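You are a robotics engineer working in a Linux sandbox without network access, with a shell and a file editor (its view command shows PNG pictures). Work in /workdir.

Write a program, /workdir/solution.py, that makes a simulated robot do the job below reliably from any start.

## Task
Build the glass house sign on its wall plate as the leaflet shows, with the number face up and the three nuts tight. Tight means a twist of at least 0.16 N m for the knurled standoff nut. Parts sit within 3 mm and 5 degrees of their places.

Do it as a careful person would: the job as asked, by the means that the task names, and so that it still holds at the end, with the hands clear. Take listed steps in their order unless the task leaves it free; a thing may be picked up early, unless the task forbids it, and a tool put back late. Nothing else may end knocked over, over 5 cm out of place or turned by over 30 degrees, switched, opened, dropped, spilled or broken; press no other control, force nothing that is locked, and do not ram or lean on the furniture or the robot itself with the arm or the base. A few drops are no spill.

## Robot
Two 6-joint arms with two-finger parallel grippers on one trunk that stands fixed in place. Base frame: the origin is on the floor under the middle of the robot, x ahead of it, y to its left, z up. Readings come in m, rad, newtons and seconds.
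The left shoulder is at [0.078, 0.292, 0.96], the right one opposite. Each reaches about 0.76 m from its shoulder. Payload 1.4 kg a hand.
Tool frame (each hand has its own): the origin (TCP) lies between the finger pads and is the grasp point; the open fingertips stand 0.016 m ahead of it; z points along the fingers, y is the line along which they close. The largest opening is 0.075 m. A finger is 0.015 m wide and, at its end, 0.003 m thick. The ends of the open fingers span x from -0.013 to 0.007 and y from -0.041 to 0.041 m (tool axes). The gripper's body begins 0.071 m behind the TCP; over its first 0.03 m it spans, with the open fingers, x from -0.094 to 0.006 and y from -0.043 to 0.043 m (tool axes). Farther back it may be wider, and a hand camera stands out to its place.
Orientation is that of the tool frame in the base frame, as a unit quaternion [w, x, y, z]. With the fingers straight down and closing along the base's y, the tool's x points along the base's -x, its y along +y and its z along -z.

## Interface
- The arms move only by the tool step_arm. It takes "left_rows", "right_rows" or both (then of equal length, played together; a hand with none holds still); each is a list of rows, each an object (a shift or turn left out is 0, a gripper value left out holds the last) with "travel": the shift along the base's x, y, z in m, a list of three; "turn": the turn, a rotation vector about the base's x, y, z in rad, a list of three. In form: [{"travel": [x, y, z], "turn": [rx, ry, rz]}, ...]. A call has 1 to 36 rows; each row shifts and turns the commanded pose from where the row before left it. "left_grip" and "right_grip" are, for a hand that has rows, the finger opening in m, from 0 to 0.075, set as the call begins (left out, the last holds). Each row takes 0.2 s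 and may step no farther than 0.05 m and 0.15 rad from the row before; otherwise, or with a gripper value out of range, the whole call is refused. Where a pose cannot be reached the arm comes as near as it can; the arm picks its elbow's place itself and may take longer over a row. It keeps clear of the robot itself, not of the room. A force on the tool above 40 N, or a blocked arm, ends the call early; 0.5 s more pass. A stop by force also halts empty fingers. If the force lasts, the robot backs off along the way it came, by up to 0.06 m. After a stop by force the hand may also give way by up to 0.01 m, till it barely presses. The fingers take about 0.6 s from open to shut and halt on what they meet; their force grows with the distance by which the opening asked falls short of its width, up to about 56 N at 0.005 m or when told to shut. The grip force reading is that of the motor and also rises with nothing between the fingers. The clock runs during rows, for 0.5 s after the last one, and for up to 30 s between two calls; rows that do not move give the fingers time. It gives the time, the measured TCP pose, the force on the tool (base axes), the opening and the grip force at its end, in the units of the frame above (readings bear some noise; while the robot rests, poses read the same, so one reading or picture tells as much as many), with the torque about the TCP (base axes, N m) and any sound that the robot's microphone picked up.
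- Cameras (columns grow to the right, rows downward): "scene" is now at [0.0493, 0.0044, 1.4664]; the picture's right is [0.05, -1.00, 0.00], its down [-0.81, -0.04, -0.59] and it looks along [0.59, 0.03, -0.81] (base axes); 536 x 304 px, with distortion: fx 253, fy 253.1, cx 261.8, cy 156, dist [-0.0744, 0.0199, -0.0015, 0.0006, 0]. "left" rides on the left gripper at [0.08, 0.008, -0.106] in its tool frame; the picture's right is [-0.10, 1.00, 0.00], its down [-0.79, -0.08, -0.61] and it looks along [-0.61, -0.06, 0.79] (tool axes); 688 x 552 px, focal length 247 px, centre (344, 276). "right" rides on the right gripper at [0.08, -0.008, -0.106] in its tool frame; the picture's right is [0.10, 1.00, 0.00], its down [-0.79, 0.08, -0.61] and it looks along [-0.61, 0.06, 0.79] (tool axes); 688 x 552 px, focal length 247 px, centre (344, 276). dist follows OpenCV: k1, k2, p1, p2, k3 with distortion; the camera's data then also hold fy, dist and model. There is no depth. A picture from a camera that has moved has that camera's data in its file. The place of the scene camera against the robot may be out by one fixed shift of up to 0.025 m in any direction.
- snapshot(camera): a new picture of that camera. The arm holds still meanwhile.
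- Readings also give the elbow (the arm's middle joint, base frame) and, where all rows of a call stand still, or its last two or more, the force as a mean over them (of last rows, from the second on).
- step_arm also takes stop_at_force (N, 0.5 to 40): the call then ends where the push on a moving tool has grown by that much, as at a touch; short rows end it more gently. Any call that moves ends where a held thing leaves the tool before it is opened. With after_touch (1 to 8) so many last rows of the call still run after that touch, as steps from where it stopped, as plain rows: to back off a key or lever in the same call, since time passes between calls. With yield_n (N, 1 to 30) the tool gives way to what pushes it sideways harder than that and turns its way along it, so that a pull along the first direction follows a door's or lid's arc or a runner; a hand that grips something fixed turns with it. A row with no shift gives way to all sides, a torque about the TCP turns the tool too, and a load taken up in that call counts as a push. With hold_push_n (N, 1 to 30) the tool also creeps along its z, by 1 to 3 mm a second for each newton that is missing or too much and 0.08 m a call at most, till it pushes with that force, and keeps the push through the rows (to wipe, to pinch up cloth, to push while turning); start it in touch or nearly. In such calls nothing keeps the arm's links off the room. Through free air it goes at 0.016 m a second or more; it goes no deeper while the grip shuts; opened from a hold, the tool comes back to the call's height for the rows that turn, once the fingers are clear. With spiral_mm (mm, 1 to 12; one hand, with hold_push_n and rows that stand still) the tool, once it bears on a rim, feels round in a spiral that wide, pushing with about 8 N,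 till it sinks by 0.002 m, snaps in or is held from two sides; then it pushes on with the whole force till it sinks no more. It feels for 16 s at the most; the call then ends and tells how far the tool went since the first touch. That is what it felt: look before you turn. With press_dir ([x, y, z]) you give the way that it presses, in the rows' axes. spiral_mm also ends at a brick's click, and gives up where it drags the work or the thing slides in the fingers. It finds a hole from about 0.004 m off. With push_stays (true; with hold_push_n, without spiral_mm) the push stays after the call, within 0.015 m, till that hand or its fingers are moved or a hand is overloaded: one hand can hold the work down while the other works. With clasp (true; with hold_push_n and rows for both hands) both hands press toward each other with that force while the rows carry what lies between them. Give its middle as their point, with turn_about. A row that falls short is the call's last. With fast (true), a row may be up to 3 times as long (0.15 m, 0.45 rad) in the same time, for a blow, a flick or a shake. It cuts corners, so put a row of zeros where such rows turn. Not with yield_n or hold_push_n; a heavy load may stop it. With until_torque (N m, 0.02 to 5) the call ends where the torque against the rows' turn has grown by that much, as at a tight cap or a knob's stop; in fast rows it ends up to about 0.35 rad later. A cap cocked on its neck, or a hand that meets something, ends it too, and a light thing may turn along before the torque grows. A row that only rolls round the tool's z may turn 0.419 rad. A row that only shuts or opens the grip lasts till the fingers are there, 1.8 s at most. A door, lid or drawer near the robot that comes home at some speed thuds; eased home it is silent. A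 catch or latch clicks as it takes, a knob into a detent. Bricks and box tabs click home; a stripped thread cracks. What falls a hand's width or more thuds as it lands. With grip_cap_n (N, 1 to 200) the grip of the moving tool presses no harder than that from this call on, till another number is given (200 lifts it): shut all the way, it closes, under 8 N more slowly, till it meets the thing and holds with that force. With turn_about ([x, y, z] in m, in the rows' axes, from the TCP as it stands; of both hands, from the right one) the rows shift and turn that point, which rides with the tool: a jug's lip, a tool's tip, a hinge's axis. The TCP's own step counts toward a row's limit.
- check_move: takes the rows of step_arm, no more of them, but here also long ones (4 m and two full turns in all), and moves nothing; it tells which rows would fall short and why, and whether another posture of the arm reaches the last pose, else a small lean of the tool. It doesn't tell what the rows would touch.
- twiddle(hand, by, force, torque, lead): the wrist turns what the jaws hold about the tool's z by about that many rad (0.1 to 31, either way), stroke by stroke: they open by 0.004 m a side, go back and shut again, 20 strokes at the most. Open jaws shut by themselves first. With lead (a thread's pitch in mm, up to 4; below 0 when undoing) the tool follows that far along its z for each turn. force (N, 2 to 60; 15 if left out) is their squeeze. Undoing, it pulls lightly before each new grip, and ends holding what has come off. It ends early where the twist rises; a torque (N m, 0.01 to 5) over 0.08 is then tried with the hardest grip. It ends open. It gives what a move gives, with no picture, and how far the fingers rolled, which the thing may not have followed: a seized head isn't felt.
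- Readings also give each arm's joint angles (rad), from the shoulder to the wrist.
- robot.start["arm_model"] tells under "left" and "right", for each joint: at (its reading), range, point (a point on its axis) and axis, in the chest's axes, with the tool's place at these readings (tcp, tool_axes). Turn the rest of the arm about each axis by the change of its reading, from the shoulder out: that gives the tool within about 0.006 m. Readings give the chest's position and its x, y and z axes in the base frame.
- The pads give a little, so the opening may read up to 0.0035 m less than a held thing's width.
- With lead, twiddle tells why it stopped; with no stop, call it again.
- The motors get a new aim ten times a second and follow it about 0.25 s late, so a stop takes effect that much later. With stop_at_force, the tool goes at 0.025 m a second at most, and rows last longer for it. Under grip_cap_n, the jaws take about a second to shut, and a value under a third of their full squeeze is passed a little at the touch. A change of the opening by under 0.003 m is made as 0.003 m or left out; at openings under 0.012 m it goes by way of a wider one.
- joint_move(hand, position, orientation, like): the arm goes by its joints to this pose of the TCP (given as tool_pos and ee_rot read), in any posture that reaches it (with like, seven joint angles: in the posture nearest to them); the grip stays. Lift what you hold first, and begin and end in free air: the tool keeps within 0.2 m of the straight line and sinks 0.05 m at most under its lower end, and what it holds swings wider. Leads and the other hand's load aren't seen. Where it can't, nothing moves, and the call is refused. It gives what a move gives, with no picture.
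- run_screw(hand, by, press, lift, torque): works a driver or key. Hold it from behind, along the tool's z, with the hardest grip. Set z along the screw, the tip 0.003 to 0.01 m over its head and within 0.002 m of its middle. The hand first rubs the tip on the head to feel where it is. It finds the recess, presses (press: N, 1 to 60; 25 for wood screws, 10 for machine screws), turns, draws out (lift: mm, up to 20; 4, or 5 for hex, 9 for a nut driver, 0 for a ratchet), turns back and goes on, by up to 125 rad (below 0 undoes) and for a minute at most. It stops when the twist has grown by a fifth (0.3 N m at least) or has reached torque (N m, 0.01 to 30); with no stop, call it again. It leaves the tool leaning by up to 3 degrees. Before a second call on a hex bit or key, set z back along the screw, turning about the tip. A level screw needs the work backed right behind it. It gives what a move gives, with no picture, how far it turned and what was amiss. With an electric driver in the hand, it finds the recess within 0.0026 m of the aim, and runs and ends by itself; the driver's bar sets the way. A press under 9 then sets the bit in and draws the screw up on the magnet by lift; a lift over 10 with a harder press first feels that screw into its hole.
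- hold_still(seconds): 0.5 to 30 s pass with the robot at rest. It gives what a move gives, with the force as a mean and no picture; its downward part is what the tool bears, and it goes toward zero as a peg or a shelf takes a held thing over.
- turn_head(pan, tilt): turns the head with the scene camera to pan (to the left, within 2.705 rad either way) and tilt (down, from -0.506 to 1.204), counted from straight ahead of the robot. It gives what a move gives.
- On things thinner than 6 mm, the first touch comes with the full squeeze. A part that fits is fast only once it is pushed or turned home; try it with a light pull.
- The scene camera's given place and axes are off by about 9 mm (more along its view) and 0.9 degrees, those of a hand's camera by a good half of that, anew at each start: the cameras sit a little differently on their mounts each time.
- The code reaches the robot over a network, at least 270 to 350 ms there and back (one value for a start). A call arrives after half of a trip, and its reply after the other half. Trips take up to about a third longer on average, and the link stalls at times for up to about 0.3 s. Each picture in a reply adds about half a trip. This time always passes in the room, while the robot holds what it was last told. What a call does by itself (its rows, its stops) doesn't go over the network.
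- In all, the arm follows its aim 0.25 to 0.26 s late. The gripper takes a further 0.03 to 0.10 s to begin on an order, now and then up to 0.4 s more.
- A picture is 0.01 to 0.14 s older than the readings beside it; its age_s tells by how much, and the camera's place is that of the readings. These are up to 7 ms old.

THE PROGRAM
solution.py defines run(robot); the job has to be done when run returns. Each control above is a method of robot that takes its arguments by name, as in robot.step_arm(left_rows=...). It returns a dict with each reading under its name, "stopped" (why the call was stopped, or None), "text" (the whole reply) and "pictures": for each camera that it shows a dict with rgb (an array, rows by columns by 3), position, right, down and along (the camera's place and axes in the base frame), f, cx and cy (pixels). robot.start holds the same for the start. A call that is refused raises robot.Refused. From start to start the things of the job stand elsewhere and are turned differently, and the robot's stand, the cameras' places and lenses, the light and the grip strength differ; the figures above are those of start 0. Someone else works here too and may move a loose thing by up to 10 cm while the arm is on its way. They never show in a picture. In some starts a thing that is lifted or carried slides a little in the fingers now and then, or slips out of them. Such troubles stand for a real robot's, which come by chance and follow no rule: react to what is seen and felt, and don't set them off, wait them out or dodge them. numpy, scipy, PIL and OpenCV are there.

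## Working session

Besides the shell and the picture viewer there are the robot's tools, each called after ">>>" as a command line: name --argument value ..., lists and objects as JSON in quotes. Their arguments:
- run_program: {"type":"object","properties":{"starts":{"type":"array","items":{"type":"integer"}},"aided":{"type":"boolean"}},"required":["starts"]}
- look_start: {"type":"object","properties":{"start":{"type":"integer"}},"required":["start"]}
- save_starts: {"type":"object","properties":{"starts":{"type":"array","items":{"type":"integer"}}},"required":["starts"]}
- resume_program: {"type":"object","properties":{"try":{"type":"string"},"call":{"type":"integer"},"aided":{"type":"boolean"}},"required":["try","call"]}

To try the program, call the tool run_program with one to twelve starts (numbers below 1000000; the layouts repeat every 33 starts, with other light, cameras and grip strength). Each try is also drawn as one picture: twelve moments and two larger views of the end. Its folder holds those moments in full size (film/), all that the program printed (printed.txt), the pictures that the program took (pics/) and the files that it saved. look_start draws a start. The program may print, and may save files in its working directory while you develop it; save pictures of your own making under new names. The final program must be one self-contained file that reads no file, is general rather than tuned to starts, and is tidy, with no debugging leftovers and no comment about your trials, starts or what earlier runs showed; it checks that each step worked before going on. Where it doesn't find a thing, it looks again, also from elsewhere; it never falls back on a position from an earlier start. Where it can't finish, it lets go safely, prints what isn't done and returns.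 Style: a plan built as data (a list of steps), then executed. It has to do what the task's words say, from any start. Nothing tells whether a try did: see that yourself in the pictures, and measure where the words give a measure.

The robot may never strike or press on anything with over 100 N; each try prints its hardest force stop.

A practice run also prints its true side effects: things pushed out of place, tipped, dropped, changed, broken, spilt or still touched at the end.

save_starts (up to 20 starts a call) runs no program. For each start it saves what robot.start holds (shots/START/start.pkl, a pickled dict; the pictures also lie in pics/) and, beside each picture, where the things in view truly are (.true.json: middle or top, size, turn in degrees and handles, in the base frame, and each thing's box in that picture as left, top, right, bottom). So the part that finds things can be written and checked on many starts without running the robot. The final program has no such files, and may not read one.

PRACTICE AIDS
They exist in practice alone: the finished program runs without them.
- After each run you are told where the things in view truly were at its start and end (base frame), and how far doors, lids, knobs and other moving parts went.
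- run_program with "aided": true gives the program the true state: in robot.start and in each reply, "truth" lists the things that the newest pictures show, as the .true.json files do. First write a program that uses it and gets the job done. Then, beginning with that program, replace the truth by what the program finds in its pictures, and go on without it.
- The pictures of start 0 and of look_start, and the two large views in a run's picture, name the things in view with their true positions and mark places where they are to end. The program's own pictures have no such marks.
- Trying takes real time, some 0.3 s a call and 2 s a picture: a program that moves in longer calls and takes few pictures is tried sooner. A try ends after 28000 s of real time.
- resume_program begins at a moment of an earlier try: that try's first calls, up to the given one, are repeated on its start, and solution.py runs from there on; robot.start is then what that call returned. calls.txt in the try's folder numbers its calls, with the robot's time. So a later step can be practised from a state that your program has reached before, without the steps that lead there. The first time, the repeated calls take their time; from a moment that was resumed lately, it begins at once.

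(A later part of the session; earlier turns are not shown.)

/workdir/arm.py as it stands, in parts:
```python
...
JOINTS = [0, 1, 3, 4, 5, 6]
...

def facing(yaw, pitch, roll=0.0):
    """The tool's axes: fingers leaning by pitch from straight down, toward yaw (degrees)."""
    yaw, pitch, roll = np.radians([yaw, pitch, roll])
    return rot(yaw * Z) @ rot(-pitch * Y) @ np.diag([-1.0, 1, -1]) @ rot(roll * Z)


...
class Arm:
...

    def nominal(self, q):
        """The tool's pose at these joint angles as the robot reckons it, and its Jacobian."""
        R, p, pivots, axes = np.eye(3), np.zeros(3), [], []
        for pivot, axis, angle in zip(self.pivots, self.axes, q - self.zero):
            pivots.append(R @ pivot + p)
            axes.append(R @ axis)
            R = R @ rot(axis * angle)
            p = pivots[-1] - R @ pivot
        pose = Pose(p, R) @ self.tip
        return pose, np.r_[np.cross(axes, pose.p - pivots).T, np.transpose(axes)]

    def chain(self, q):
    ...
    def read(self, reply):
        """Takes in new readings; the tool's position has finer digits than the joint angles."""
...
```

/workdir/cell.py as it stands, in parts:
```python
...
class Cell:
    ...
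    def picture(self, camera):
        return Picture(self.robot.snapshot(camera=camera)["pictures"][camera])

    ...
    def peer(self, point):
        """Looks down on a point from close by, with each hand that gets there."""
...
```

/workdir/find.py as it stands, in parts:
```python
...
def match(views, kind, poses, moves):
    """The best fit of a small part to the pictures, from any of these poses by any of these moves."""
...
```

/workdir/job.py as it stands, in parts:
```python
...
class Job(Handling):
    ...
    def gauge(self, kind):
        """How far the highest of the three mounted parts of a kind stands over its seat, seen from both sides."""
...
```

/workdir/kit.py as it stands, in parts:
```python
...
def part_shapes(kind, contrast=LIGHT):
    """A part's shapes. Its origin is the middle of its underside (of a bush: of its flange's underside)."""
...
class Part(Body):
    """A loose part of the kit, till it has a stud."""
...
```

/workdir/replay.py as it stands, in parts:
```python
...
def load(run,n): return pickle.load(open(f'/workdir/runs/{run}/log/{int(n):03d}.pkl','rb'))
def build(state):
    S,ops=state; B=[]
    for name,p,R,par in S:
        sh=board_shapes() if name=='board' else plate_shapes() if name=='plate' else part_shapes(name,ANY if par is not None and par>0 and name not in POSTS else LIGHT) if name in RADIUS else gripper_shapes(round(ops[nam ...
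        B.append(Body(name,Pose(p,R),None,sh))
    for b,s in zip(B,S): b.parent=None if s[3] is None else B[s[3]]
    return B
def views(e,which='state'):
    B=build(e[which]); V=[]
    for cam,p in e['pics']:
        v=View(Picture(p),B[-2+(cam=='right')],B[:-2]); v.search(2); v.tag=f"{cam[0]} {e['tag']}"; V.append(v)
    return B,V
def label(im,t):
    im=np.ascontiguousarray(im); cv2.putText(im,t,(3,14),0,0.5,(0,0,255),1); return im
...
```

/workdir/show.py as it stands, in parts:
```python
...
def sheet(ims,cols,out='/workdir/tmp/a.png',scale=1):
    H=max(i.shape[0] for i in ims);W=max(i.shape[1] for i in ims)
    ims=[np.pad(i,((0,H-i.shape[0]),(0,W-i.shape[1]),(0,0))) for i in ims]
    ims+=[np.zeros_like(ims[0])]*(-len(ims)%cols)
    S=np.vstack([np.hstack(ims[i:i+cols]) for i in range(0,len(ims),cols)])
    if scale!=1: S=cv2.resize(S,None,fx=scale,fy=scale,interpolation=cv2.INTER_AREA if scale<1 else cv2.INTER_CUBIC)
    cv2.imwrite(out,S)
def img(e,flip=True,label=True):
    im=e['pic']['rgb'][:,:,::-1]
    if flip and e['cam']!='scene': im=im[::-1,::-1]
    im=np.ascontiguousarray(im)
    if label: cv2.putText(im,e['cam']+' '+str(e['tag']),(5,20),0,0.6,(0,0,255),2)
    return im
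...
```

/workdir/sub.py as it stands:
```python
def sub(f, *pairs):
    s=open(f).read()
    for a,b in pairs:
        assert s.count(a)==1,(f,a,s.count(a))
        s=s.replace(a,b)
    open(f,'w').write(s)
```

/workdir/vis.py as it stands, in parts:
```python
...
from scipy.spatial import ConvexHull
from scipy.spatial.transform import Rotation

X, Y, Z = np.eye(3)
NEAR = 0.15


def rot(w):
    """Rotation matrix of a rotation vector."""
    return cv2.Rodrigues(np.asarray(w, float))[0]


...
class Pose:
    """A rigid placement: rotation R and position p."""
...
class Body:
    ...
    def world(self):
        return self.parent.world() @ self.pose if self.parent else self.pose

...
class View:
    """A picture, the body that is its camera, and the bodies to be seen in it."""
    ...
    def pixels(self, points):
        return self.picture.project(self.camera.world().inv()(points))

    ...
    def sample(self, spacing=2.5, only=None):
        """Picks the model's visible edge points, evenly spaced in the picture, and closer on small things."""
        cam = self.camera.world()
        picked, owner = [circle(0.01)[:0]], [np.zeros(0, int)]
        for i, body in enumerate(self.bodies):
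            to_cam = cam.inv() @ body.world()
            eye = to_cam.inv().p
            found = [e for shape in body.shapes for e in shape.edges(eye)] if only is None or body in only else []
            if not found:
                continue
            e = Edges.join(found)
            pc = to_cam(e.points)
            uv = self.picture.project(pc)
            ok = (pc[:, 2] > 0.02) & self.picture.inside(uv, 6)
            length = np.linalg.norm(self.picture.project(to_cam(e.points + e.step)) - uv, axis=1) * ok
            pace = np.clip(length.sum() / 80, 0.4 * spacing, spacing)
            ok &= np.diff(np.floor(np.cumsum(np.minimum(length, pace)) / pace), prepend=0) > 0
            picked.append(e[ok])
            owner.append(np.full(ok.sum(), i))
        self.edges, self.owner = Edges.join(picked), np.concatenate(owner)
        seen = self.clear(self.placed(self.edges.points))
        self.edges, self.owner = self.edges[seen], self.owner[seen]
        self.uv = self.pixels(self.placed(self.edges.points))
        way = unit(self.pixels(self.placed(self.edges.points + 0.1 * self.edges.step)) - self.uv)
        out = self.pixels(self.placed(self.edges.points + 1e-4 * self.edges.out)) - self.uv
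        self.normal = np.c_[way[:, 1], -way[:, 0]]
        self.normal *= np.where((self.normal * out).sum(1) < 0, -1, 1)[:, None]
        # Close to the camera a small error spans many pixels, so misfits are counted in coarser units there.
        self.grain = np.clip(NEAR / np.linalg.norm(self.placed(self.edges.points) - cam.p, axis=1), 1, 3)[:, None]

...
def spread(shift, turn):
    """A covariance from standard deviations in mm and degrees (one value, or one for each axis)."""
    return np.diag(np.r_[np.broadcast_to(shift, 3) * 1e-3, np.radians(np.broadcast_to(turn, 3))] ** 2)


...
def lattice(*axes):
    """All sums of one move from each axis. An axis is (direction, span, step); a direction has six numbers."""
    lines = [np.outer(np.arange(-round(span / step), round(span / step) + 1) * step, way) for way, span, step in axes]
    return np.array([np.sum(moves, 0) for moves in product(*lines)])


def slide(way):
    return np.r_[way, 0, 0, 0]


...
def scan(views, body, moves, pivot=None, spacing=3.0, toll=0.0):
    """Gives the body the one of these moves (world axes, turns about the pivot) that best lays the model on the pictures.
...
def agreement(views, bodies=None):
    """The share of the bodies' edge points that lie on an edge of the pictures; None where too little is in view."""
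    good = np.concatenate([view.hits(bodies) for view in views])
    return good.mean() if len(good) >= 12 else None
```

```bash
cd /workdir && export OMP_NUM_THREADS=1 && cat > tmp/foot.py <<'E'
import sys; sys.path.insert(0,'/workdir')
from replay import *
ims=[]
for run,ns in (('020_start0',(70,71,72)),('020_start28',None),('020_start31',None),('020_start8',None)):
    import re
    if ns is None:
        ns=[int(re.match(r'look#(\d+)',l).group(1)) for l in open(f'/workdir/runs/{run}/dev.txt') if re.match(r'look#\d+ over \| bush',l)]
    for n in ns[:3]:
        B,V=views(load(run,n))
        b=[b for b in B if b.name=='bush' and b.parent.name in('left','right')][0]
        for v in V:
            if v.camera.parent is b.parent: continue
            uv=v.pixels(b.world().p); x,y=int(uv[0]),int(uv[1])
            im=(v.picture.img[y-20:y+20,x-20:x+20]*255).astype(np.uint8)
            ims.append(cv2.resize(im[...,::-1],None,fx=8,fy=8,interpolation=cv2.INTER_CUBIC))
sheet(ims,4)
E
python tmp/foot.py
```

```text
(no output)
```

View /workdir/tmp/a.png

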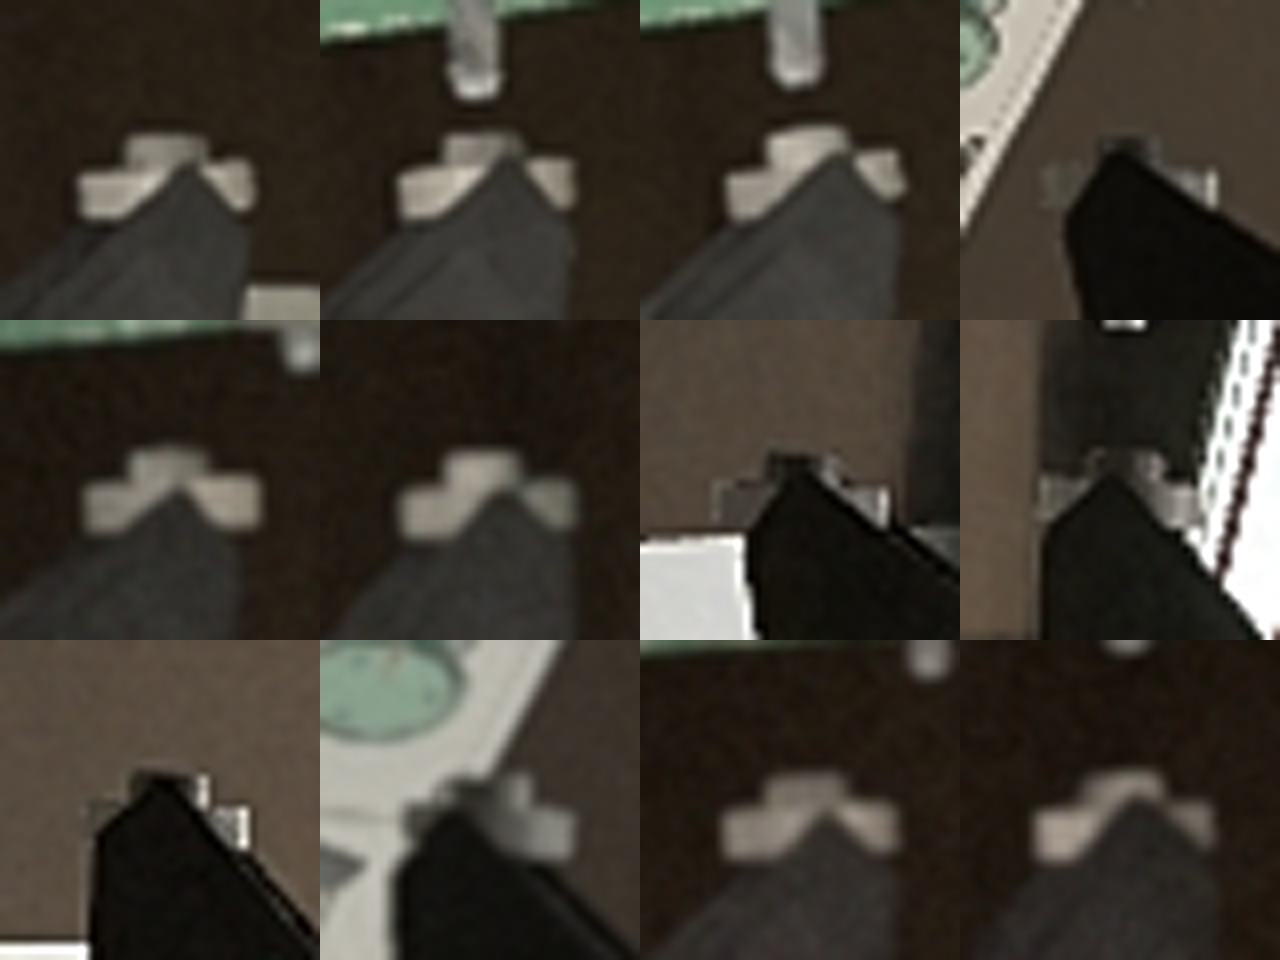

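```bash
cd /workdir && export OMP_NUM_THREADS=1 && cat > tmp/trk.py <<'E'
import sys; sys.path.insert(0,'/workdir')
from replay import *
run=sys.argv[1]
for n in range(int(sys.argv[2]),int(sys.argv[3])):
    e=load(run,n); B=build(e['state'])
    T={t['name']:t for t in e['truth']}
    d=[b for b in B if b.name=='clear'][0]
    rel=B[1].world().inv()@d.world()
    bd=[t for k,t in T.items() if 'clear' in k]
    pl=[t for k,t in T.items() if 'plate' in k]
    print(n,e['tag'],np.round([(rel(s)-s)[:2]*1e3 for s in STUDS],1).tolist(), bd and (bd[0]['centre'],bd[0]['yaw']), pl and (pl[0]['centre'],pl[0]['yaw']), [round(t['centre'][2]*1e3-760) for k,t in T.items() if 'bush' in k])
E
python tmp/trk.py 020_start0 67 89; python tmp/trk.py 020_start31 68 112 | awk 'NR%2==1'
```

```text
67 disc done [[-1.5, 1.1], [-1.7, 0.8], [-1.3, 0.8]] ([0.599, 0.001, 0.867], -89.0) ([0.613, 0.0, 0.847], -90.0) [12]
68 hover [[-1.5, 1.1], [-1.7, 0.8], [-1.3, 0.8]] ([0.599, 0.001, 0.867], -89.0) ([0.613, 0.0, 0.847], -90.0) [12]
69 grasp [[-1.5, 1.1], [-1.7, 0.8], [-1.3, 0.8]] ([0.599, 0.001, 0.867], -89.0) ([0.613, 0.0, 0.847], -90.0) [12]
70 over [[-1.5, 1.1], [-1.7, 0.8], [-1.3, 0.8]] ([0.599, 0.001, 0.867], -89.0) ([0.613, 0.0, 0.847], -90.0) [12]
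71 aim [[-1.5, 1.1], [-1.7, 0.8], [-1.3, 0.8]] ([0.599, 0.001, 0.867], -89.0) ([0.613, 0.0, 0.847], -90.0) [12]
72 aim [[-1.5, 1.1], [-1.7, 0.8], [-1.3, 0.8]] ([0.599, 0.001, 0.867], -89.0) ([0.613, 0.0, 0.847], -90.0) [12]
73 fed [[-1.5, 1.1], [-1.7, 0.8], [-1.3, 0.8]] ([0.599, 0.001, 0.867], -89.0) ([0.613, 0.0, 0.847], -90.0) [12]
74 done [[-1.5, 1.1], [-1.7, 0.8], [-1.3, 0.8]] ([0.599, 0.001, 0.867], -89.0) ([0.613, 0.0, 0.847], -90.0) [12]
75 hover [[-1.5, 1.1], [-1.7, 0.8], [-1.3, 0.8]] ([0.599, 0.001, 0.867], -89.0) ([0.613, 0.0, 0.847], -90.0) [12]
76 grasp [[-1.5, 1.1], [-1.7, 0.8], [-1.3, 0.8]] ([0.599, 0.001, 0.867], -89.0) ([0.613, 0.0, 0.847], -90.0) [12]
77 over [[-1.5, 1.1], [-1.7, 0.8], [-1.3, 0.8]] ([0.599, 0.001, 0.867], -89.0) ([0.613, 0.0, 0.847], -90.0) [12]
78 aim [[-1.5, 1.1], [-1.7, 0.8], [-1.3, 0.8]] ([0.599, 0.001, 0.867], -89.0) ([0.613, 0.0, 0.847], -90.0) [12]
79 fed [[-1.5, 1.1], [-1.7, 0.8], [-1.3, 0.8]] ([0.599, 0.001, 0.867], -89.0) ([0.613, 0.0, 0.847], -90.0) [12]
80 done [[-1.5, 1.1], [-1.7, 0.8], [-1.3, 0.8]] ([0.6, 0.001, 0.867], -89.0) ([0.613, 0.0, 0.847], -90.0) [12]
81 hover [[-1.5, 1.1], [-1.7, 0.8], [-1.3, 0.8]] ([0.6, 0.001, 0.867], -89.0) ([0.613, 0.0, 0.847], -90.0) [12]
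82 grasp [[-1.5, 1.1], [-1.7, 0.8], [-1.3, 0.8]] ([0.6, 0.001, 0.867], -89.0) ([0.613, 0.0, 0.847], -90.0) [12]
83 over [[-1.5, 1.1], [-1.7, 0.8], [-1.3, 0.8]] ([0.6, 0.001, 0.867], -89.0) ([0.613, 0.0, 0.847], -90.0) [146]
84 aim [[-1.5, 1.1], [-1.7, 0.8], [-1.3, 0.8]] ([0.6, 0.001, 0.867], -89.0) ([0.613, 0.0, 0.847], -90.0) [134]
85 fed [[-1.5, 1.1], [-1.7, 0.8], [-1.3, 0.8]] ([0.6, 0.001, 0.867], -89.0) ([0.613, 0.0, 0.847], -90.0) [122]
86 done [[-1.5, 1.1], [-1.7, 0.8], [-1.3, 0.8]] ([0.6, 0.001, 0.867], -89.0) ([0.613, 0.0, 0.847], -90.0) [110]
87 peer [[-1.1, 1.4], [-1.8, 0.2], [-0.4, 0.2]] ([0.6, 0.001, 0.867], -89.0) ([0.613, 0.0, 0.847], -90.0) [110]
88 peer [[-0.9, 1.5], [-1.6, 0.3], [-0.2, 0.3]] ([0.6, 0.001, 0.867], -89.0) ([0.613, 0.0, 0.847], -90.0) [110]
68 disc low [[0.4, -0.5], [0.6, -0.2], [0.3, -0.2]] ([0.651, 0.1, 0.869], -90.0) ([0.662, 0.1, 0.847], -90.0) [12]
70 disc done [[-0.6, -1.4], [-0.6, -1.3], [-0.7, -1.3]] ([0.65, 0.099, 0.867], -90.0) ([0.662, 0.1, 0.847], -90.0) [12]
72 grasp [[-0.6, -1.4], [-0.6, -1.3], [-0.7, -1.3]] ([0.65, 0.099, 0.867], -90.0) ([0.662, 0.1, 0.847], -90.0) [12]
74 aim [[-0.6, -1.4], [-0.6, -1.3], [-0.7, -1.3]] ([0.65, 0.099, 0.867], -90.0) ([0.662, 0.1, 0.847], -90.0) [131]
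76 aim [[-0.6, -1.4], [-0.6, -1.3], [-0.7, -1.3]] ([0.65, 0.099, 0.867], -90.0) ([0.663, 0.1, 0.847], -90.0) [133]
78 aim [[-0.6, -1.4], [-0.6, -1.3], [-0.7, -1.3]] ([0.65, 0.099, 0.867], -90.0) ([0.663, 0.1, 0.847], -90.0) [133]
80 aim [[-0.6, -1.4], [-0.6, -1.3], [-0.7, -1.3]] ([0.65, 0.099, 0.867], -90.0) ([0.663, 0.1, 0.847], -90.0) [133]
82 done [[-0.6, -1.4], [-0.6, -1.3], [-0.7, -1.3]] ([0.65, 0.099, 0.867], -90.0) ([0.663, 0.1, 0.847], -90.0) [114]
84 grasp [[-0.6, -1.4], [-0.6, -1.3], [-0.7, -1.3]] ([0.65, 0.099, 0.867], -90.0) ([0.663, 0.1, 0.847], -90.0) [12]
86 aim [[-0.6, -1.4], [-0.6, -1.3], [-0.7, -1.3]] ([0.65, 0.099, 0.867], -90.0) ([0.663, 0.1, 0.847], -90.0) [135]
88 fed [[-0.6, -1.4], [-0.6, -1.3], [-0.7, -1.3]] ([0.65, 0.099, 0.867], -90.0) ([0.663, 0.1, 0.847], -90.0) [123]
90 hover [[-0.6, -1.4], [-0.6, -1.3], [-0.7, -1.3]] ([0.65, 0.099, 0.867], -90.0) ([0.663, 0.1, 0.847], -90.0) [12]
92 over [[-0.6, -1.4], [-0.6, -1.3], [-0.7, -1.3]] ([0.65, 0.099, 0.867], -90.0) ([0.663, 0.1, 0.847], -90.0) [149]
94 aim [[-0.6, -1.4], [-0.6, -1.3], [-0.7, -1.3]] ([0.65, 0.099, 0.867], -90.0) ([0.663, 0.1, 0.847], -90.0) [132]
96 aim [[-0.6, -1.4], [-0.6, -1.3], [-0.7, -1.3]] ([0.65, 0.098, 0.867], -90.0) ([0.663, 0.1, 0.847], -90.0) [137]
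98 done [[-0.6, -1.4], [-0.6, -1.3], [-0.7, -1.3]] ([0.65, 0.098, 0.867], -90.0) ([0.663, 0.1, 0.847], -90.0) [114]
100 disc hover [[1.3, -5.7], [1.0, -6.2], [1.6, -6.2]] ([0.65, 0.098, 0.867], -90.0) ([0.663, 0.1, 0.847], -90.0) [114]
102 disc at [[1.3, -5.8], [1.0, -6.3], [1.5, -6.3]] ([0.65, 0.098, 0.867], -90.0) ([0.663, 0.1, 0.847], -90.0) [114]
104 disc hover [[1.4, -2.1], [0.5, -3.7], [2.3, -3.7]] ([0.649, 0.099, 0.867], -89.0) ([0.662, 0.1, 0.847], -89.0) [110]
106 disc at [[1.4, -2.1], [0.5, -3.7], [2.3, -3.7]] ([0.649, 0.099, 0.867], -89.0) ([0.662, 0.1, 0.847], -89.0) [110]
108 hover [[0.5, 0.0], [-0.6, -1.9], [1.7, -1.9]] ([0.649, 0.099, 0.867], -89.0) ([0.662, 0.1, 0.847], -89.0) [110]
110 over [[0.5, 0.1], [-0.6, -1.9], [1.6, -1.8]] ([0.649, 0.099, 0.867], -89.0) ([0.662, 0.1, 0.847], -89.0) [110]
```

```bash
cd /workdir && sed -n 120,150p runs/020_start1/dev.txt | cut -c1-200; echo; sed -n 54,76p runs/020_start2/dev.txt | cut -c1-200; python - <<'E'
import pickle,numpy as np
np.set_printoptions(precision=3,suppress=True)
s=pickle.load(open('/workdir/shots/0/start.pkl','rb'))
m=s['arm_model']['left']
for k,v in m.items(): print(k,np.array(v))
E
```

```text
look#42 disc low | green [-0.1 0.1 0.3 ; -0.0 0.0 -0.0] 0.97/0.88 | left [0.0 0.0 -0.0 ; 0.0 0.0 -0.0] 0.90 | right [0.1 0.3 -0.1 ; 0.1 -0.1 0.1] 0.73
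  low [0.3 1.3 84.4] [0.1 1.0 84.6] [0.5 1.0 84.5] true [ 0  1 88] y-89 t0
look#43 disc low | green [0.0 0.0 -0.1 ; -0.0 -0.1 -0.0] 0.96/0.89 | left [0.0 -0.0 0.1 ; 0.0 0.0 -0.0] 0.90 | right [-0.0 -0.2 -0.2 ; -0.0 0.0 -0.0] 0.70
  low [0.3 1.5 84.4] [0.1 1.0 84.7] [0.5 1.1 84.5] true [ 0  1 88] y-89 t0
look#44 disc low | green [-0.2 0.1 0.2 ; -0.1 0.2 -0.0] 0.96/0.88 | left [0.0 0.0 0.1 ; 0.0 0.0 0.0] 0.90 | right [-0.2 -0.0 -0.4 ; -0.0 -0.0 -0.0] 0.74
  low [-0.2 0.4 84.4] [-0.1 0.5 84.4] [-0.3 0.5 84.2] true [ 0  0 88] y-89 t0
look#45 disc down | green [0.2 -0.1 -0.1 ; 0.0 -0.3 0.1] 0.97/0.87 | left [-0.0 0.0 0.1 ; 0.0 0.0 -0.0] 0.90 | right [-0.1 -0.6 0.6 ; 0.1 -0.1 -0.2] 0.75
  set [0.0 0.8 82.9] [-0.3 0.3 83.1] [0.3 0.3 83.0] true [ 0  1 87] y-89 t0
  settle right [0.0 0.1 -0.1]
look#46 disc done | green [-0.1 0.3 -0.0 ; 0.0 0.0 0.3] 0.72/0.86 | left [-0.0 -0.1 0.1 ; 0.0 -0.0 -0.0] 0.90 | right [1.1 -0.6 0.3 ; -0.2 0.0 0.0] 0.71
  done [-0.1 1.4 83.4] [-0.6 0.5 83.4] [0.4 0.5 83.4] true [ 0  1 86] y-89 t0
=== 06: calls 174 sim 275.6 real 944 cpu 59 move 655 pic 200/84
## 7 short barrel on stud 1
plan short 0 left 45 -40 -32 0.094
   !! 279.2 ['left hand out of reach, approached as far as the arm can: row 5 (row 5: the arm would meet the other arm; short by 0.013 m and 0.052 rad)', 'right hand out of reach, approached as far as
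TROUBLE short barrel on stud 1 a hand was stopped on its way 279.2
=== t1: calls 175 sim 279.2 real 949 cpu 59 move 659 pic 200/84
plan short 0 left 45 -40 -32 0.094
   !! 283.1 ['left hand out of reach, approached as far as the arm can: row 2 (row 2: the arm would meet the other arm; short by 0.009 m and 0.035 rad)']
TROUBLE short barrel on stud 1 a hand was stopped on its way 283.1
=== t2: calls 177 sim 283.1 real 957 cpu 60 move 667 pic 200/84
plan short 0 left 45 -40 -32 0.094
   !! 284.4 ['left hand out of reach, approached as far as the arm can: row 1 (row 1: the arm would meet the other arm; short by 0.035 m and 0.087 rad)', 'right hand out of reach, approached as far as
TROUBLE short barrel on stud 1 a hand was stopped on its way 284.4
=== t3: calls 178 sim 284.4 real 959 cpu 60 move 669 pic 200/84
plan short 0 left 45 -40 -32 0.094
   !! 285.6 ['left hand out of reach, approached as far as the arm can: row 1 (row 1: the arm would meet the other arm; short by 0.036 m and 0.087 rad)', 'right hand out of reach, approached as far as
TROUBLE short barrel on stud 1 a hand was stopped on its way 285.6
=== t4: calls 179 sim 285.6 real 962 cpu 60 move 672 pic 200/84
   !! 286.8 ['stopped in row 2 (left hand): the arm was blocked (hand on the other arm); the commanded pose is now the measured one']
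TROUBLE stand clear a hand was stopped on its way 286.8

   !! 98.3 ['heard: thud', 'stopped in row 7 (left hand): the held thing left the tool; the commanded pose is now the measured one']
TROUBLE long barrel on stud 3 the long has slipped out of the fingers 98.3
    is long [51  0 70] y -12.0 t 0
    is long [-24  43  70] y -25.0 t 0
    is long [-153  299    9] y -67.0 t 90
=== t1: calls 66 sim 98.3 real 275 cpu 14 move 196 pic 62/33
look#17 out | left [-0.0 -0.6 0.7 ; -0.2 -0.2 -0.1] 0.92 | right [2.0 0.0 -0.2 ; -0.3 0.0 0.1] 0.74
  guess [-153.2 304.8 8.3] None 72 0.60 [0.7 0.7 0. ]
look#18 peer | left [0.1 -1.3 0.7 ; -0.2 -0.1 0.2] 0.90
look#19 peer | right [-2.7 -1.2 -5.4 ; -0.7 -0.2 0.3] 0.92
  confirm long 236 0.77 short 152 0.67 bush 38 0.41 nut 81 0.50 [-151.2 300.8 8.3] [0.87 0.5  0.  ]
  found true [-153  299    9] y-67 t90
plan shift left take 30 50 0.038599999999999995 put -38 180 [-157.3 -5.8 24.0] [-0.03 -0.02 -1.  ]
look#20 hover | long [1.1 1.0 0.0 ; 0.0 -0.0 -7.1] 1.00 | left [0.7 -3.0 -0.2 ; -0.1 0.0 -0.3] 0.94
look#21 grasp | long [0.1 0.1 0.0 ; 0.0 -0.0 0.1] 0.60 | left [1.4 1.6 0.9 ; -0.1 -0.1 0.4] 0.81
  settle left [-0.3 -1.3 -7.2] [-0.1 -0.3 -0.7]
  grasp miss [0.6 0.6 1.1] true [-152  298    9] y-61 t90 opening 0.0183 13.9
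look#22 put | left [1.9 -0.6 0.4 ; 0.2 -0.2 -0.1] 0.78
  settle left [0.2 0.1 -4.6] [0.7 -0.6 0.1]
   !! 148.2 ['right hand out of reach, approached as far as the arm can: row 5 (row 5: the arm would meet the other arm; short by 0.023 m and 0.035 rad)']
TROUBLE long barrel on stud 3 a hand was stopped on its way 148.2
    is long [51  0 70] y -12.0 t 0
    is long [-24  43  70] y -25.0 t 0
at [0.41  0.068 0.    1.569 1.507 1.576 0.412]
range [[-2.583  3.019]
 [-1.536  2.059]
 [ 0.     0.   ]
 [ 0.035  3.054]
 [-1.536  1.536]
 [ 0.035  3.107]
 [-2.059  2.059]]
point [[ 0.06   0.3   -0.041]
 [ 0.078  0.292  0.   ]
 [ 0.078  0.292  0.   ]
 [ 0.095  0.285  0.263]
 [ 0.323  0.186  0.307]
 [ 0.359  0.17   0.233]
 [ 0.322  0.186  0.198]]
axis [[ 0.     0.    -1.   ]
 [ 0.399  0.917  0.   ]
 [ 0.     0.     0.   ]
 [ 0.399  0.917  0.   ]
 [ 0.399  0.917  0.   ]
 [ 0.917 -0.399 -0.002]
 [-0.001 -0.006  1.   ]]
slides [False False False False False False False]
tcp [0.279 0.187 0.067]
tool_axes [[-1.    -0.002 -0.001]
 [-0.002  1.     0.006]
 [ 0.001  0.006 -1.   ]]
```

```bash
cd /workdir && export OMP_NUM_THREADS=1 && python - <<'E'
from sub import sub
sub('vis.py',("NEAR = 0.15\n",""),("np.clip(NEAR / np","np.clip(0.22 / np"),("from scipy.spatial.transform","from scipy.spatial.distance import cdist\nfrom scipy.spatial.transform"))
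sub('arm.py',('''    def nominal(self, q):
        """The tool's pose at these joint angles as the robot reckons it, and its Jacobian."""
        R, p, pivots, axes = np.eye(3), np.zeros(3), [], []
        for pivot, axis, angle in zip(self.pivots, self.axes, q - self.zero):
            pivots.append(R @ pivot + p)
            axes.append(R @ axis)
            R = R @ rot(axis * angle)
            p = pivots[-1] - R @ pivot
        pose = Pose(p, R) @ self.tip
        return pose, np.r_[np.cross(axes, pose.p - pivots).T, np.transpose(axes)]
''','''    def links(self, q):
        """The tool's pose at these joint angles as the robot reckons it, and the joints' pivots and axes."""
        R, p, pivots, axes = np.eye(3), np.zeros(3), [], []
        for pivot, axis, angle in zip(self.pivots, self.axes, q - self.zero):
            pivots.append(R @ pivot + p)
            axes.append(R @ axis)
            R = R @ rot(axis * angle)
            p = pivots[-1] - R @ pivot
        return Pose(p, R) @ self.tip, pivots, axes

    def nominal(self, q):
        """The tool's pose at these joint angles as the robot reckons it, and its Jacobian."""
        pose, pivots, axes = self.links(q)
        return pose, np.r_[np.cross(axes, pose.p - pivots).T, np.transpose(axes)]

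    def balls(self, q, cargo):
        """The middles and radii of balls that fill out the forearm, the hand, and points of a cargo in the tool's frame."""
        pose, pivots, _ = self.links(q)
        middles = np.r_[np.linspace(pivots[2], pivots[3], 7), pivots[4:], pose(HAND_BALLS[:, :3]), pose(cargo)]
        return middles, np.r_[np.full(9, 0.04), HAND_BALLS[:, 3], np.full(len(cargo), 0.005)]
'''),('''

def facing(''','''# Balls (x, y, z, radius) that fill out the wrist, the gripper, its open fingers and its camera.
HAND_BALLS = np.array([(-0.044, 0, -0.14, 0.045), (-0.044, 0, -0.085, 0.06), (0.075, 0, -0.11, 0.03), (0.035, 0, -0.1, 0.02)]
                      + [(x, side * y, z, r) for side in (-1, 1) for x, y, z, r in ((-0.025, 0.03, -0.04, 0.035), (0, 0.025, 0, 0.022))])


def facing('''))
E
cat > t_meet.py <<'E'
import sys,pickle,glob
from job import *
def gapof(c,qs):
    (a,ra),(b,rb)=[arm.balls(qs[arm],np.zeros((0,3))) for arm in c.arms]
    D=cdist(a,b)-ra[:,None]-rb
    return round(D.min()*1e3),np.unravel_index(D.argmin(),D.shape)
for f in ('020_start1/ck_06','020_start1/ck_t1','020_start1/ck_t2','020_start1/ck_t3','020_start1/ck_t4','020_start2/ck_t2','020_start2/ck_t3','020_start2/ck_t4'):
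    c,st=pickle.load(open(f'runs/{f}.pkl','rb'))
    print(f,gapof(c,{a:a.q for a in c.arms}),[np.round(a.tool.pose.p,2) for a in c.arms])
for r in sorted(glob.glob('runs/020_*')):
    G=[]
    for f in sorted(glob.glob(r+'/log/*.pkl'))[::2]:
        e=pickle.load(open(f,'rb'))
        G.append((gapof(c,{a:np.array(e['reply'][a.side+'_joint angles'])[JOINTS] for a in c.arms})[0],e['tag']))
    print(r,sorted(G)[:3])
E
python t_meet.py
```

```text
020_start1/ck_06 (100, (14, 13)) [array([0.46, 0.08, 1.  ]), array([0.39, 0.03, 0.84])]
020_start1/ck_t1 (-27, (14, 14)) [array([0.42, 0.05, 0.98]), array([0.4 , 0.02, 0.95])]
020_start1/ck_t2 (-26, (14, 14)) [array([0.42, 0.04, 0.99]), array([0.42, 0.  , 0.96])]
020_start1/ck_t3 (-25, (14, 14)) [array([0.42, 0.04, 0.99]), array([0.42, 0.  , 0.96])]
020_start1/ck_t4 (-25, (14, 14)) [array([0.42, 0.04, 0.99]), array([0.42, 0.  , 0.96])]
020_start2/ck_t2 (32, (7, 15)) [array([0.4 , 0.02, 0.93]), array([ 0.39, -0.22,  0.97])]
020_start2/ck_t3 (34, (7, 15)) [array([0.4 , 0.03, 0.93]), array([ 0.39, -0.21,  0.97])]
020_start2/ck_t4 (36, (7, 15)) [array([0.4 , 0.04, 0.93]), array([ 0.39, -0.21,  0.97])]
runs/020_start0 [(21, 'done'), (26, 'fed'), (29, 'aim')]
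runs/020_start1 [(17, 'fed'), (17, 'over'), (19, 'over')]
runs/020_start17 [(20, 'done'), (20, 'over'), (21, 'done')]
runs/020_start2 [(36, 'peer'), (37, 'fed'), (39, 'fed')]
runs/020_start26 [(22, 'fed'), (23, 'fed'), (26, 'fed')]
runs/020_start28 [(20, 'aim'), (20, 'aim'), (21, 'fed')]
runs/020_start3 [(16, 'done'), (19, 'fed'), (23, 'aim')]
runs/020_start31 [(18, 'fed'), (19, 'aim'), (19, 'done')]
runs/020_start4 [(15, 'done'), (19, 'aim'), (19, 'aim')]
runs/020_start6 [(20, 'fed'), (23, 'aim'), (26, 'over')]
runs/020_start7 [(-6, 'fed'), (-4, 'fed'), (-4, 'fed')]
runs/020_start8 [(25, 'aim'), (30, 'aim'), (31, 'aim')]
```

```bash
cd /workdir && export OMP_NUM_THREADS=1 && cat > t_gauge.py <<'E'
from replay import *
import re
res={}
for r in sorted(glob.glob('runs/020_*')):
    run=r.split('/')[1]; txt=open(r+'/dev.txt').read()
    for m in re.finditer(r'look#(\d+) done \| (\w+).*\n  done (\[.*?\]) ([\d.]+) true (\[.*?\])',txt):
        n,kind=int(m.group(1)),m.group(2)
        e=load(run,n); B,V=views(e); plate=B[1]
        W=V[1]  # watcher
        parts=[b for b in B if b.name==kind and b.parent is plate]
        for stud in range(3):
            mine=[b for b in parts if np.linalg.norm((b.pose.p-STUDS[stud])[:2])<0.004]
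            body=Part(kind,Pose(STUDS[stud]+(SEAT[kind]+0.003*(kind in TWO_ENDED))*Z),plate); body.shapes=part_shapes(kind,ANY)
            v=View(W.picture,W.camera,[b for b in W.bodies if b not in mine]+[body])
            sc=scan([v],body,lattice((slide(Z),0.004 if kind in TWO_ENDED else 0.001,0.0005)),spacing=1)
            z0=body.pose.p[2]
            fit([v],{body:(body.pose,spread([.4,.4,.7],0.02))},(2,2),swell=0.5)
            ag=agreement([v],[body]) or -1
            res.setdefault((kind,bool(mine)),[]).append((ag,sc))
            if kind in TWO_ENDED and mine: print(run,n,kind,stud,'%.1f %.1f model %.1f'%(z0*1e3,body.pose.p[2]*1e3,mine[0].pose.p[2]*1e3),'%.2f %.2f'%(sc,ag),m.group(5))
for k,v in res.items():
    v=np.array(v); print(k,len(v),'ag',np.round(np.percentile(v[:,0],[0,5,25,50,75,95,100]),2),'sc',np.round(np.percentile(v[:,1],[0,5,25,50,75,95,100]),2))
E
python t_gauge.py
```

```text
020_start0 74 bush 0 112.8 113.1 model 113.4 0.82 0.93 [ 50   0 114]
020_start0 80 bush 0 112.3 112.6 model 113.4 0.74 0.65 [-25  44 110]
020_start0 80 bush 1 116.8 117.5 model 109.0 0.76 0.70 [-25  44 110]
020_start0 86 bush 0 112.3 112.3 model 113.4 0.57 0.56 [-25 -43 110]
020_start0 86 bush 1 116.8 117.2 model 109.0 0.49 0.60 [-25 -43 110]
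020_start0 86 bush 2 116.8 116.9 model 109.6 0.63 0.48 [-25 -43 110]
020_start0 99 nut 0 120.8 120.8 model 121.0 1.00 1.00 [ 50   1 128]
020_start0 127 nut 0 116.8 116.2 model 115.3 0.54 0.63 [-24  44 128]
020_start0 127 nut 1 120.8 120.9 model 121.0 0.81 0.83 [-24  44 128]
020_start0 148 nut 0 118.3 118.5 model 114.6 0.40 0.27 [-26 -43 128]
020_start0 148 nut 1 114.3 114.9 model 115.8 0.48 0.74 [-26 -43 128]
020_start0 148 nut 2 121.3 121.5 model 121.4 1.00 1.00 [-26 -43 128]
020_start28 81 bush 0 109.8 109.7 model 109.5 0.65 0.77 [ 50   0 110]
020_start28 89 bush 0 116.8 116.6 model 109.5 0.68 0.48 [-25  43 110]
020_start28 89 bush 1 116.8 117.7 model 109.4 0.65 0.57 [-25  43 110]
020_start28 95 bush 0 116.8 116.7 model 109.5 0.50 0.40 [-25 -44 110]
020_start28 95 bush 1 109.3 109.4 model 109.4 0.42 0.66 [-25 -44 110]
020_start28 95 bush 2 110.3 109.7 model 109.7 0.62 0.74 [-25 -44 110]
020_start28 109 nut 0 121.3 121.1 model 121.0 0.94 0.98 [ 50   1 128]
020_start28 156 nut 0 116.3 115.8 model 115.9 0.67 0.80 [-24  44 128]
020_start28 156 nut 1 121.3 121.0 model 121.0 0.86 0.83 [-24  44 128]
020_start28 174 nut 0 117.8 117.0 model 115.4 0.65 0.31 [-26 -43 128]
020_start28 174 nut 1 116.3 115.8 model 115.5 0.38 0.44 [-26 -43 128]
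020_start28 174 nut 2 121.8 121.5 model 121.4 0.99 1.00 [-26 -43 128]
020_start31 82 bush 0 113.8 113.6 model 110.3 0.83 0.66 [ 50   0 114]
020_start31 89 bush 0 113.3 113.3 model 110.3 0.76 0.75 [-24  43 114]
020_start31 89 bush 1 113.3 113.2 model 113.5 0.84 0.72 [-24  43 114]
020_start31 98 bush 0 113.3 113.3 model 110.3 0.80 0.85 [-25 -44 114]
020_start31 98 bush 1 114.3 113.6 model 113.5 0.82 0.85 [-25 -44 114]
020_start31 98 bush 2 112.8 113.3 model 113.4 0.89 0.95 [-25 -44 114]
020_start31 117 nut 0 121.3 121.0 model 121.2 0.85 1.00 [ 50   1 128]
020_start31 173 nut 0 114.3 114.9 model 114.8 0.65 0.84 [-26  44 128]
020_start31 173 nut 1 121.3 121.4 model 121.4 0.82 1.00 [-26  44 128]
020_start31 200 nut 0 115.3 114.9 model 115.4 0.35 0.67 [-26 -43 128]
020_start31 200 nut 1 114.3 114.7 model 114.4 0.35 0.42 [-26 -43 128]
020_start31 200 nut 2 121.3 121.1 model 120.8 0.99 1.00 [-26 -43 128]
020_start4 84 bush 0 112.3 112.7 model 113.3 0.79 0.88 [ 50   0 114]
020_start4 91 bush 0 116.8 116.7 model 113.3 0.73 0.42 [-26  43 114]
020_start4 91 bush 1 112.8 113.0 model 113.1 0.73 0.72 [-26  43 114]
020_start4 98 bush 0 113.3 113.4 model 113.3 0.67 0.69 [-25 -43 114]
020_start4 98 bush 1 113.8 114.0 model 113.1 0.68 0.54 [-25 -43 114]
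020_start4 98 bush 2 114.3 113.6 model 113.5 0.81 0.79 [-25 -43 114]
020_start6 75 bush 0 110.3 110.1 model 109.8 0.62 0.74 [ 50   0 110]
020_start6 86 bush 0 109.3 109.7 model 109.8 0.60 0.87 [-24  43 110]
020_start6 86 bush 1 109.8 109.9 model 109.6 0.79 0.93 [-24  43 110]
020_start6 94 bush 0 108.8 108.4 model 109.8 0.31 0.43 [-24 -43 110]
020_start6 94 bush 1 109.3 109.4 model 109.6 0.41 0.78 [-24 -43 110]
020_start6 94 bush 2 116.8 116.8 model 109.7 0.54 0.46 [-24 -43 110]
020_start6 107 nut 0 121.3 121.3 model 121.0 0.87 0.98 [ 50   0 128]
020_start6 138 nut 0 116.3 116.1 model 114.8 0.57 0.43 [ 11  70 117]
020_start6 138 nut 1 115.3 115.2 model 120.1 0.45 0.43 [ 11  70 117]
020_start8 81 bush 0 110.3 110.2 model 109.7 0.56 0.68 [ 50   1 110]
020_start8 87 bush 0 114.3 114.8 model 109.7 0.66 0.34 [-25  43 110]
020_start8 87 bush 1 116.8 117.8 model 109.5 0.70 0.67 [-25  43 110]
020_start8 94 bush 0 116.8 116.8 model 109.7 0.48 0.41 [-25 -43 114]
020_start8 94 bush 1 116.3 117.0 model 109.5 0.41 0.37 [-25 -43 114]
020_start8 94 bush 2 113.8 113.5 model 113.8 0.70 0.68 [-25 -43 114]
('long', True) 69 ag [0.38 0.58 0.75 0.82 0.89 0.94 0.99] sc [0.42 0.48 0.59 0.66 0.73 0.81 0.91]
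('long', False) 36 ag [-1.   -1.    0.03  0.06  0.11  0.26  0.32] sc [0.06 0.07 0.1  0.14 0.24 0.34 0.41]
('short', True) 48 ag [0.68 0.74 0.86 0.93 0.97 1.   1.  ] sc [0.62 0.79 0.83 0.85 0.9  0.97 0.98]
('short', False) 24 ag [0.25 0.26 0.34 0.39 0.44 0.5  0.53] sc [0.3  0.34 0.38 0.44 0.52 0.57 0.68]
('bush', True) 36 ag [0.34 0.39 0.53 0.68 0.77 0.93 0.95] sc [0.31 0.41 0.57 0.67 0.77 0.83 0.89]
('bush', False) 18 ag [0.37 0.38 0.44 0.54 0.68 0.77 0.79] sc [0.34 0.36 0.45 0.56 0.61 0.68 0.74]
('nut', True) 21 ag [0.27 0.31 0.44 0.83 1.   1.   1.  ] sc [0.35 0.35 0.48 0.67 0.87 1.   1.  ]
('nut', False) 12 ag [0.32 0.33 0.36 0.52 0.58 0.75 0.8 ] sc [0.37 0.39 0.43 0.53 0.66 0.72 0.77]
```

```bash
cd /workdir && export OMP_NUM_THREADS=1 && cat > tmp/v.py <<'E'
import sys; sys.path.insert(0,'/workdir')
from replay import *
ims=[]
for run,n in (('020_start0',80),('020_start28',89),('020_start6',138),('020_start8',94),('020_start0',148),('020_start31',98)):
    B,V=views(load(run,n))
    for v in V[::-1]:
        uv=v.pixels(B[1].world()([0,0,0.11])); x,y=int(np.clip(uv[0],100,588)),int(np.clip(uv[1],60,492))
        im=(v.picture.img[y-60:y+60,x-100:x+100]*255).astype(np.uint8)[::-1,::-1]
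        if v is V[1]: ims.append(label(cv2.resize(im[...,::-1],None,fx=3.5,fy=3.5,interpolation=cv2.INTER_CUBIC),f'{run} {n}'))
sheet(ims,2)
E
python tmp/v.py
```

```text
(no output)
```

View /workdir/tmp/a.png

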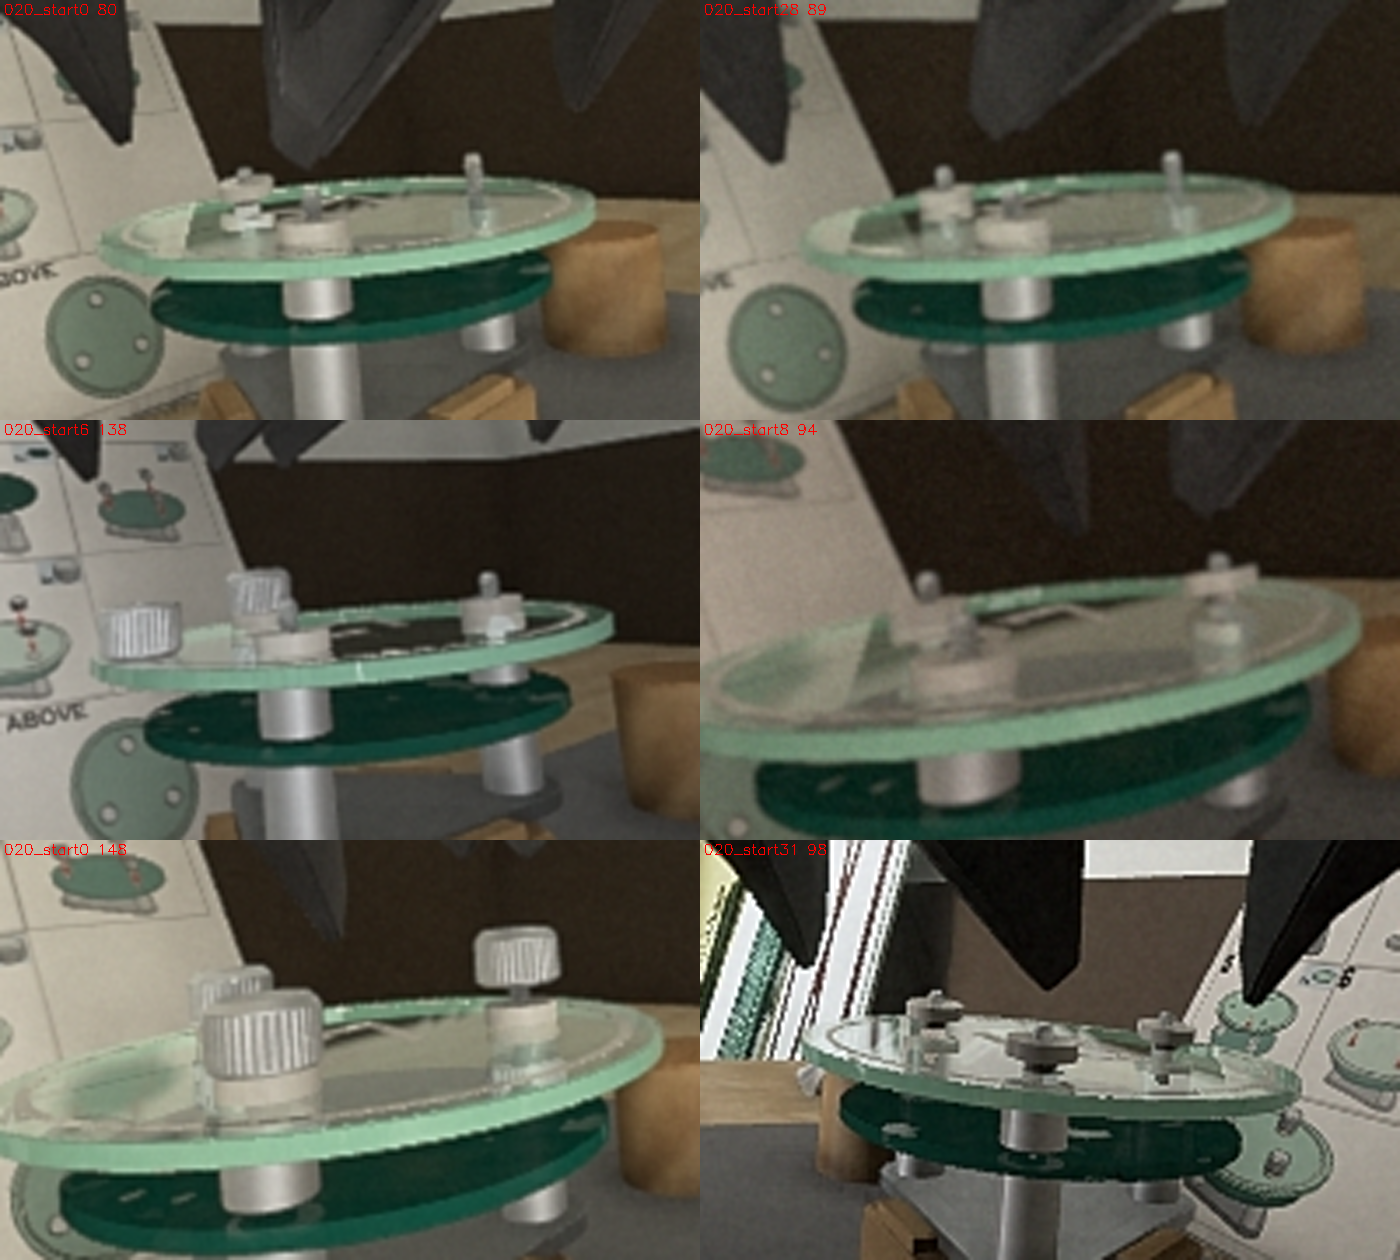

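```bash
cd /workdir && export OMP_NUM_THREADS=1 && cat t_look.py; cat > t_gauge2.py <<'E'
from replay import *
from find import *
import re
ims=[]
for r in sorted(glob.glob('runs/020_*')):
    run=r.split('/')[1]; txt=open(r+'/dev.txt').read()
    for m in re.finditer(r'look#(\d+) peer.*\n(?:  trials.*\n)?look#(\d+) peer.*\n((?:  gauge.*\n){3})',txt):
        kind=m.group(3).split()[1]
        rows=m.group(3).strip().split('\n')
        V=[]
        for n in m.group(1,2):
            e=load(run,n); B,v=views(e); 
            pri={B[k]:(Pose(p,R),c) for k,(p,R,c) in e['priors'].items()}
            V.append((B,v[0]))
            uv=v[0].pixels(B[1].world()([0,0,0.11])); x,y=int(np.clip(uv[0],170,518)),int(np.clip(uv[1],110,442))
            if (run,n) in [('020_start31','99'),('020_start31','100'),('020_start28','96'),('020_start28','97'),('020_start0','87'),('020_start0','88')] or kind=='nut' and len(ims)<8 and run=='020_start0' and len(ims)<4:
                ims.append(label(cv2.resize((v[0].picture.img[y-110:y+110,x-170:x+170]*255).astype(np.uint8)[::-1,::-1,::-1],None,fx=2,fy=2),f'{run} {n}'))
        print(run,m.group(1),kind,[l.split()[3] for l in rows],[l.split(']')[0].split()[-1] for l in rows])
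sheet(ims,2)
E
python t_gauge2.py
```

```text
import sys,re,time,vis,cell
from replay import *
from job import *
cell.note=lambda *a:None
def redo(run,n):
    e=load(run,n); B=build(e['before']); V=[]
    pri={B[k]:(Pose(p,R),cov) for k,(p,R,cov) in e['priors'].items() if k<len(B)}
    for cam,p in e['pics']:
        v=View(Picture(p),B[-2+(cam=='right')],B[:-2]); V.append(v); t=v.camera.parent; t.doubt=pri[t][1]
        Cell.locate(None,v,t)
    fit(V,pri,(4,3,2,2),swell=0.5)
    out=[]
    for v in V:
        t=v.camera.parent
        out.append('%s %s %.2f'%(t.name[0],fmt(t.pose.minus(pri[t][0])),agreement([v]) or 0))
    d=[b for b in B if b.name in POSTS and (agreement(V,[b]) is not None)]
    return e['tag']+' '+' '.join(out)+' '+' '.join('%s %.2f'%(b.name,agreement(V,[b])) for b in d)
for run,n in [('020_start3',53),('020_start17',66),('020_start17',67),('020_start7',28),('020_start6',110),('020_start6',112),('020_start6',113),('020_start6',115),('020_start6',116),('020_start8',105),('020_start8',108),('020_start4',84),('020_start4',64),('020_start6',131)]:
    print(run[9:],n)
    for near in (0.01,0.12,0.18,0.25):
        vis.NEAR=near; print('    ',near,redo(run,n))
020_start0 87 bush ['112.3', '108.8', '109.3'] ['114', '110', '110']
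020_start0 92 bush ['108.8', '109.3', '109.3'] ['110', '110', '110']
020_start0 168 nut ['122.8', '115.8', '113.8'] ['122', '122', '122']
020_start0 170 nut ['122.8', '115.8', '115.3'] ['122', '122', '122']
020_start0 172 nut ['122.8', '115.8', '113.8'] ['122', '122', '122']
020_start0 174 nut ['122.8', '115.8', '115.8'] ['122', '122', '122']
020_start28 96 bush ['108.8', '108.8', '109.3'] ['110', '110', '110']
020_start28 193 nut ['122.8', '113.8', '113.8'] ['122', '122', '122']
020_start28 195 nut ['122.8', '113.8', '113.8'] ['122', '122', '122']
020_start28 197 nut ['122.8', '113.8', '113.8'] ['122', '122', '122']
020_start28 199 nut ['122.8', '113.8', '113.8'] ['122', '122', '122']
020_start4 99 bush ['112.3', '112.8', '113.3'] ['114', '114', '114']
020_start4 104 bush ['108.8', '110.8', '113.3'] ['133', '133', '133']
020_start6 95 bush ['109.3', '109.3', '109.3'] ['110', '110', '110']
020_start8 95 bush ['109.3', '109.3', '112.8'] ['110', '110', '114']
020_start8 100 bush ['108.8', '109.3', '108.8'] ['110', '110', '110']
```

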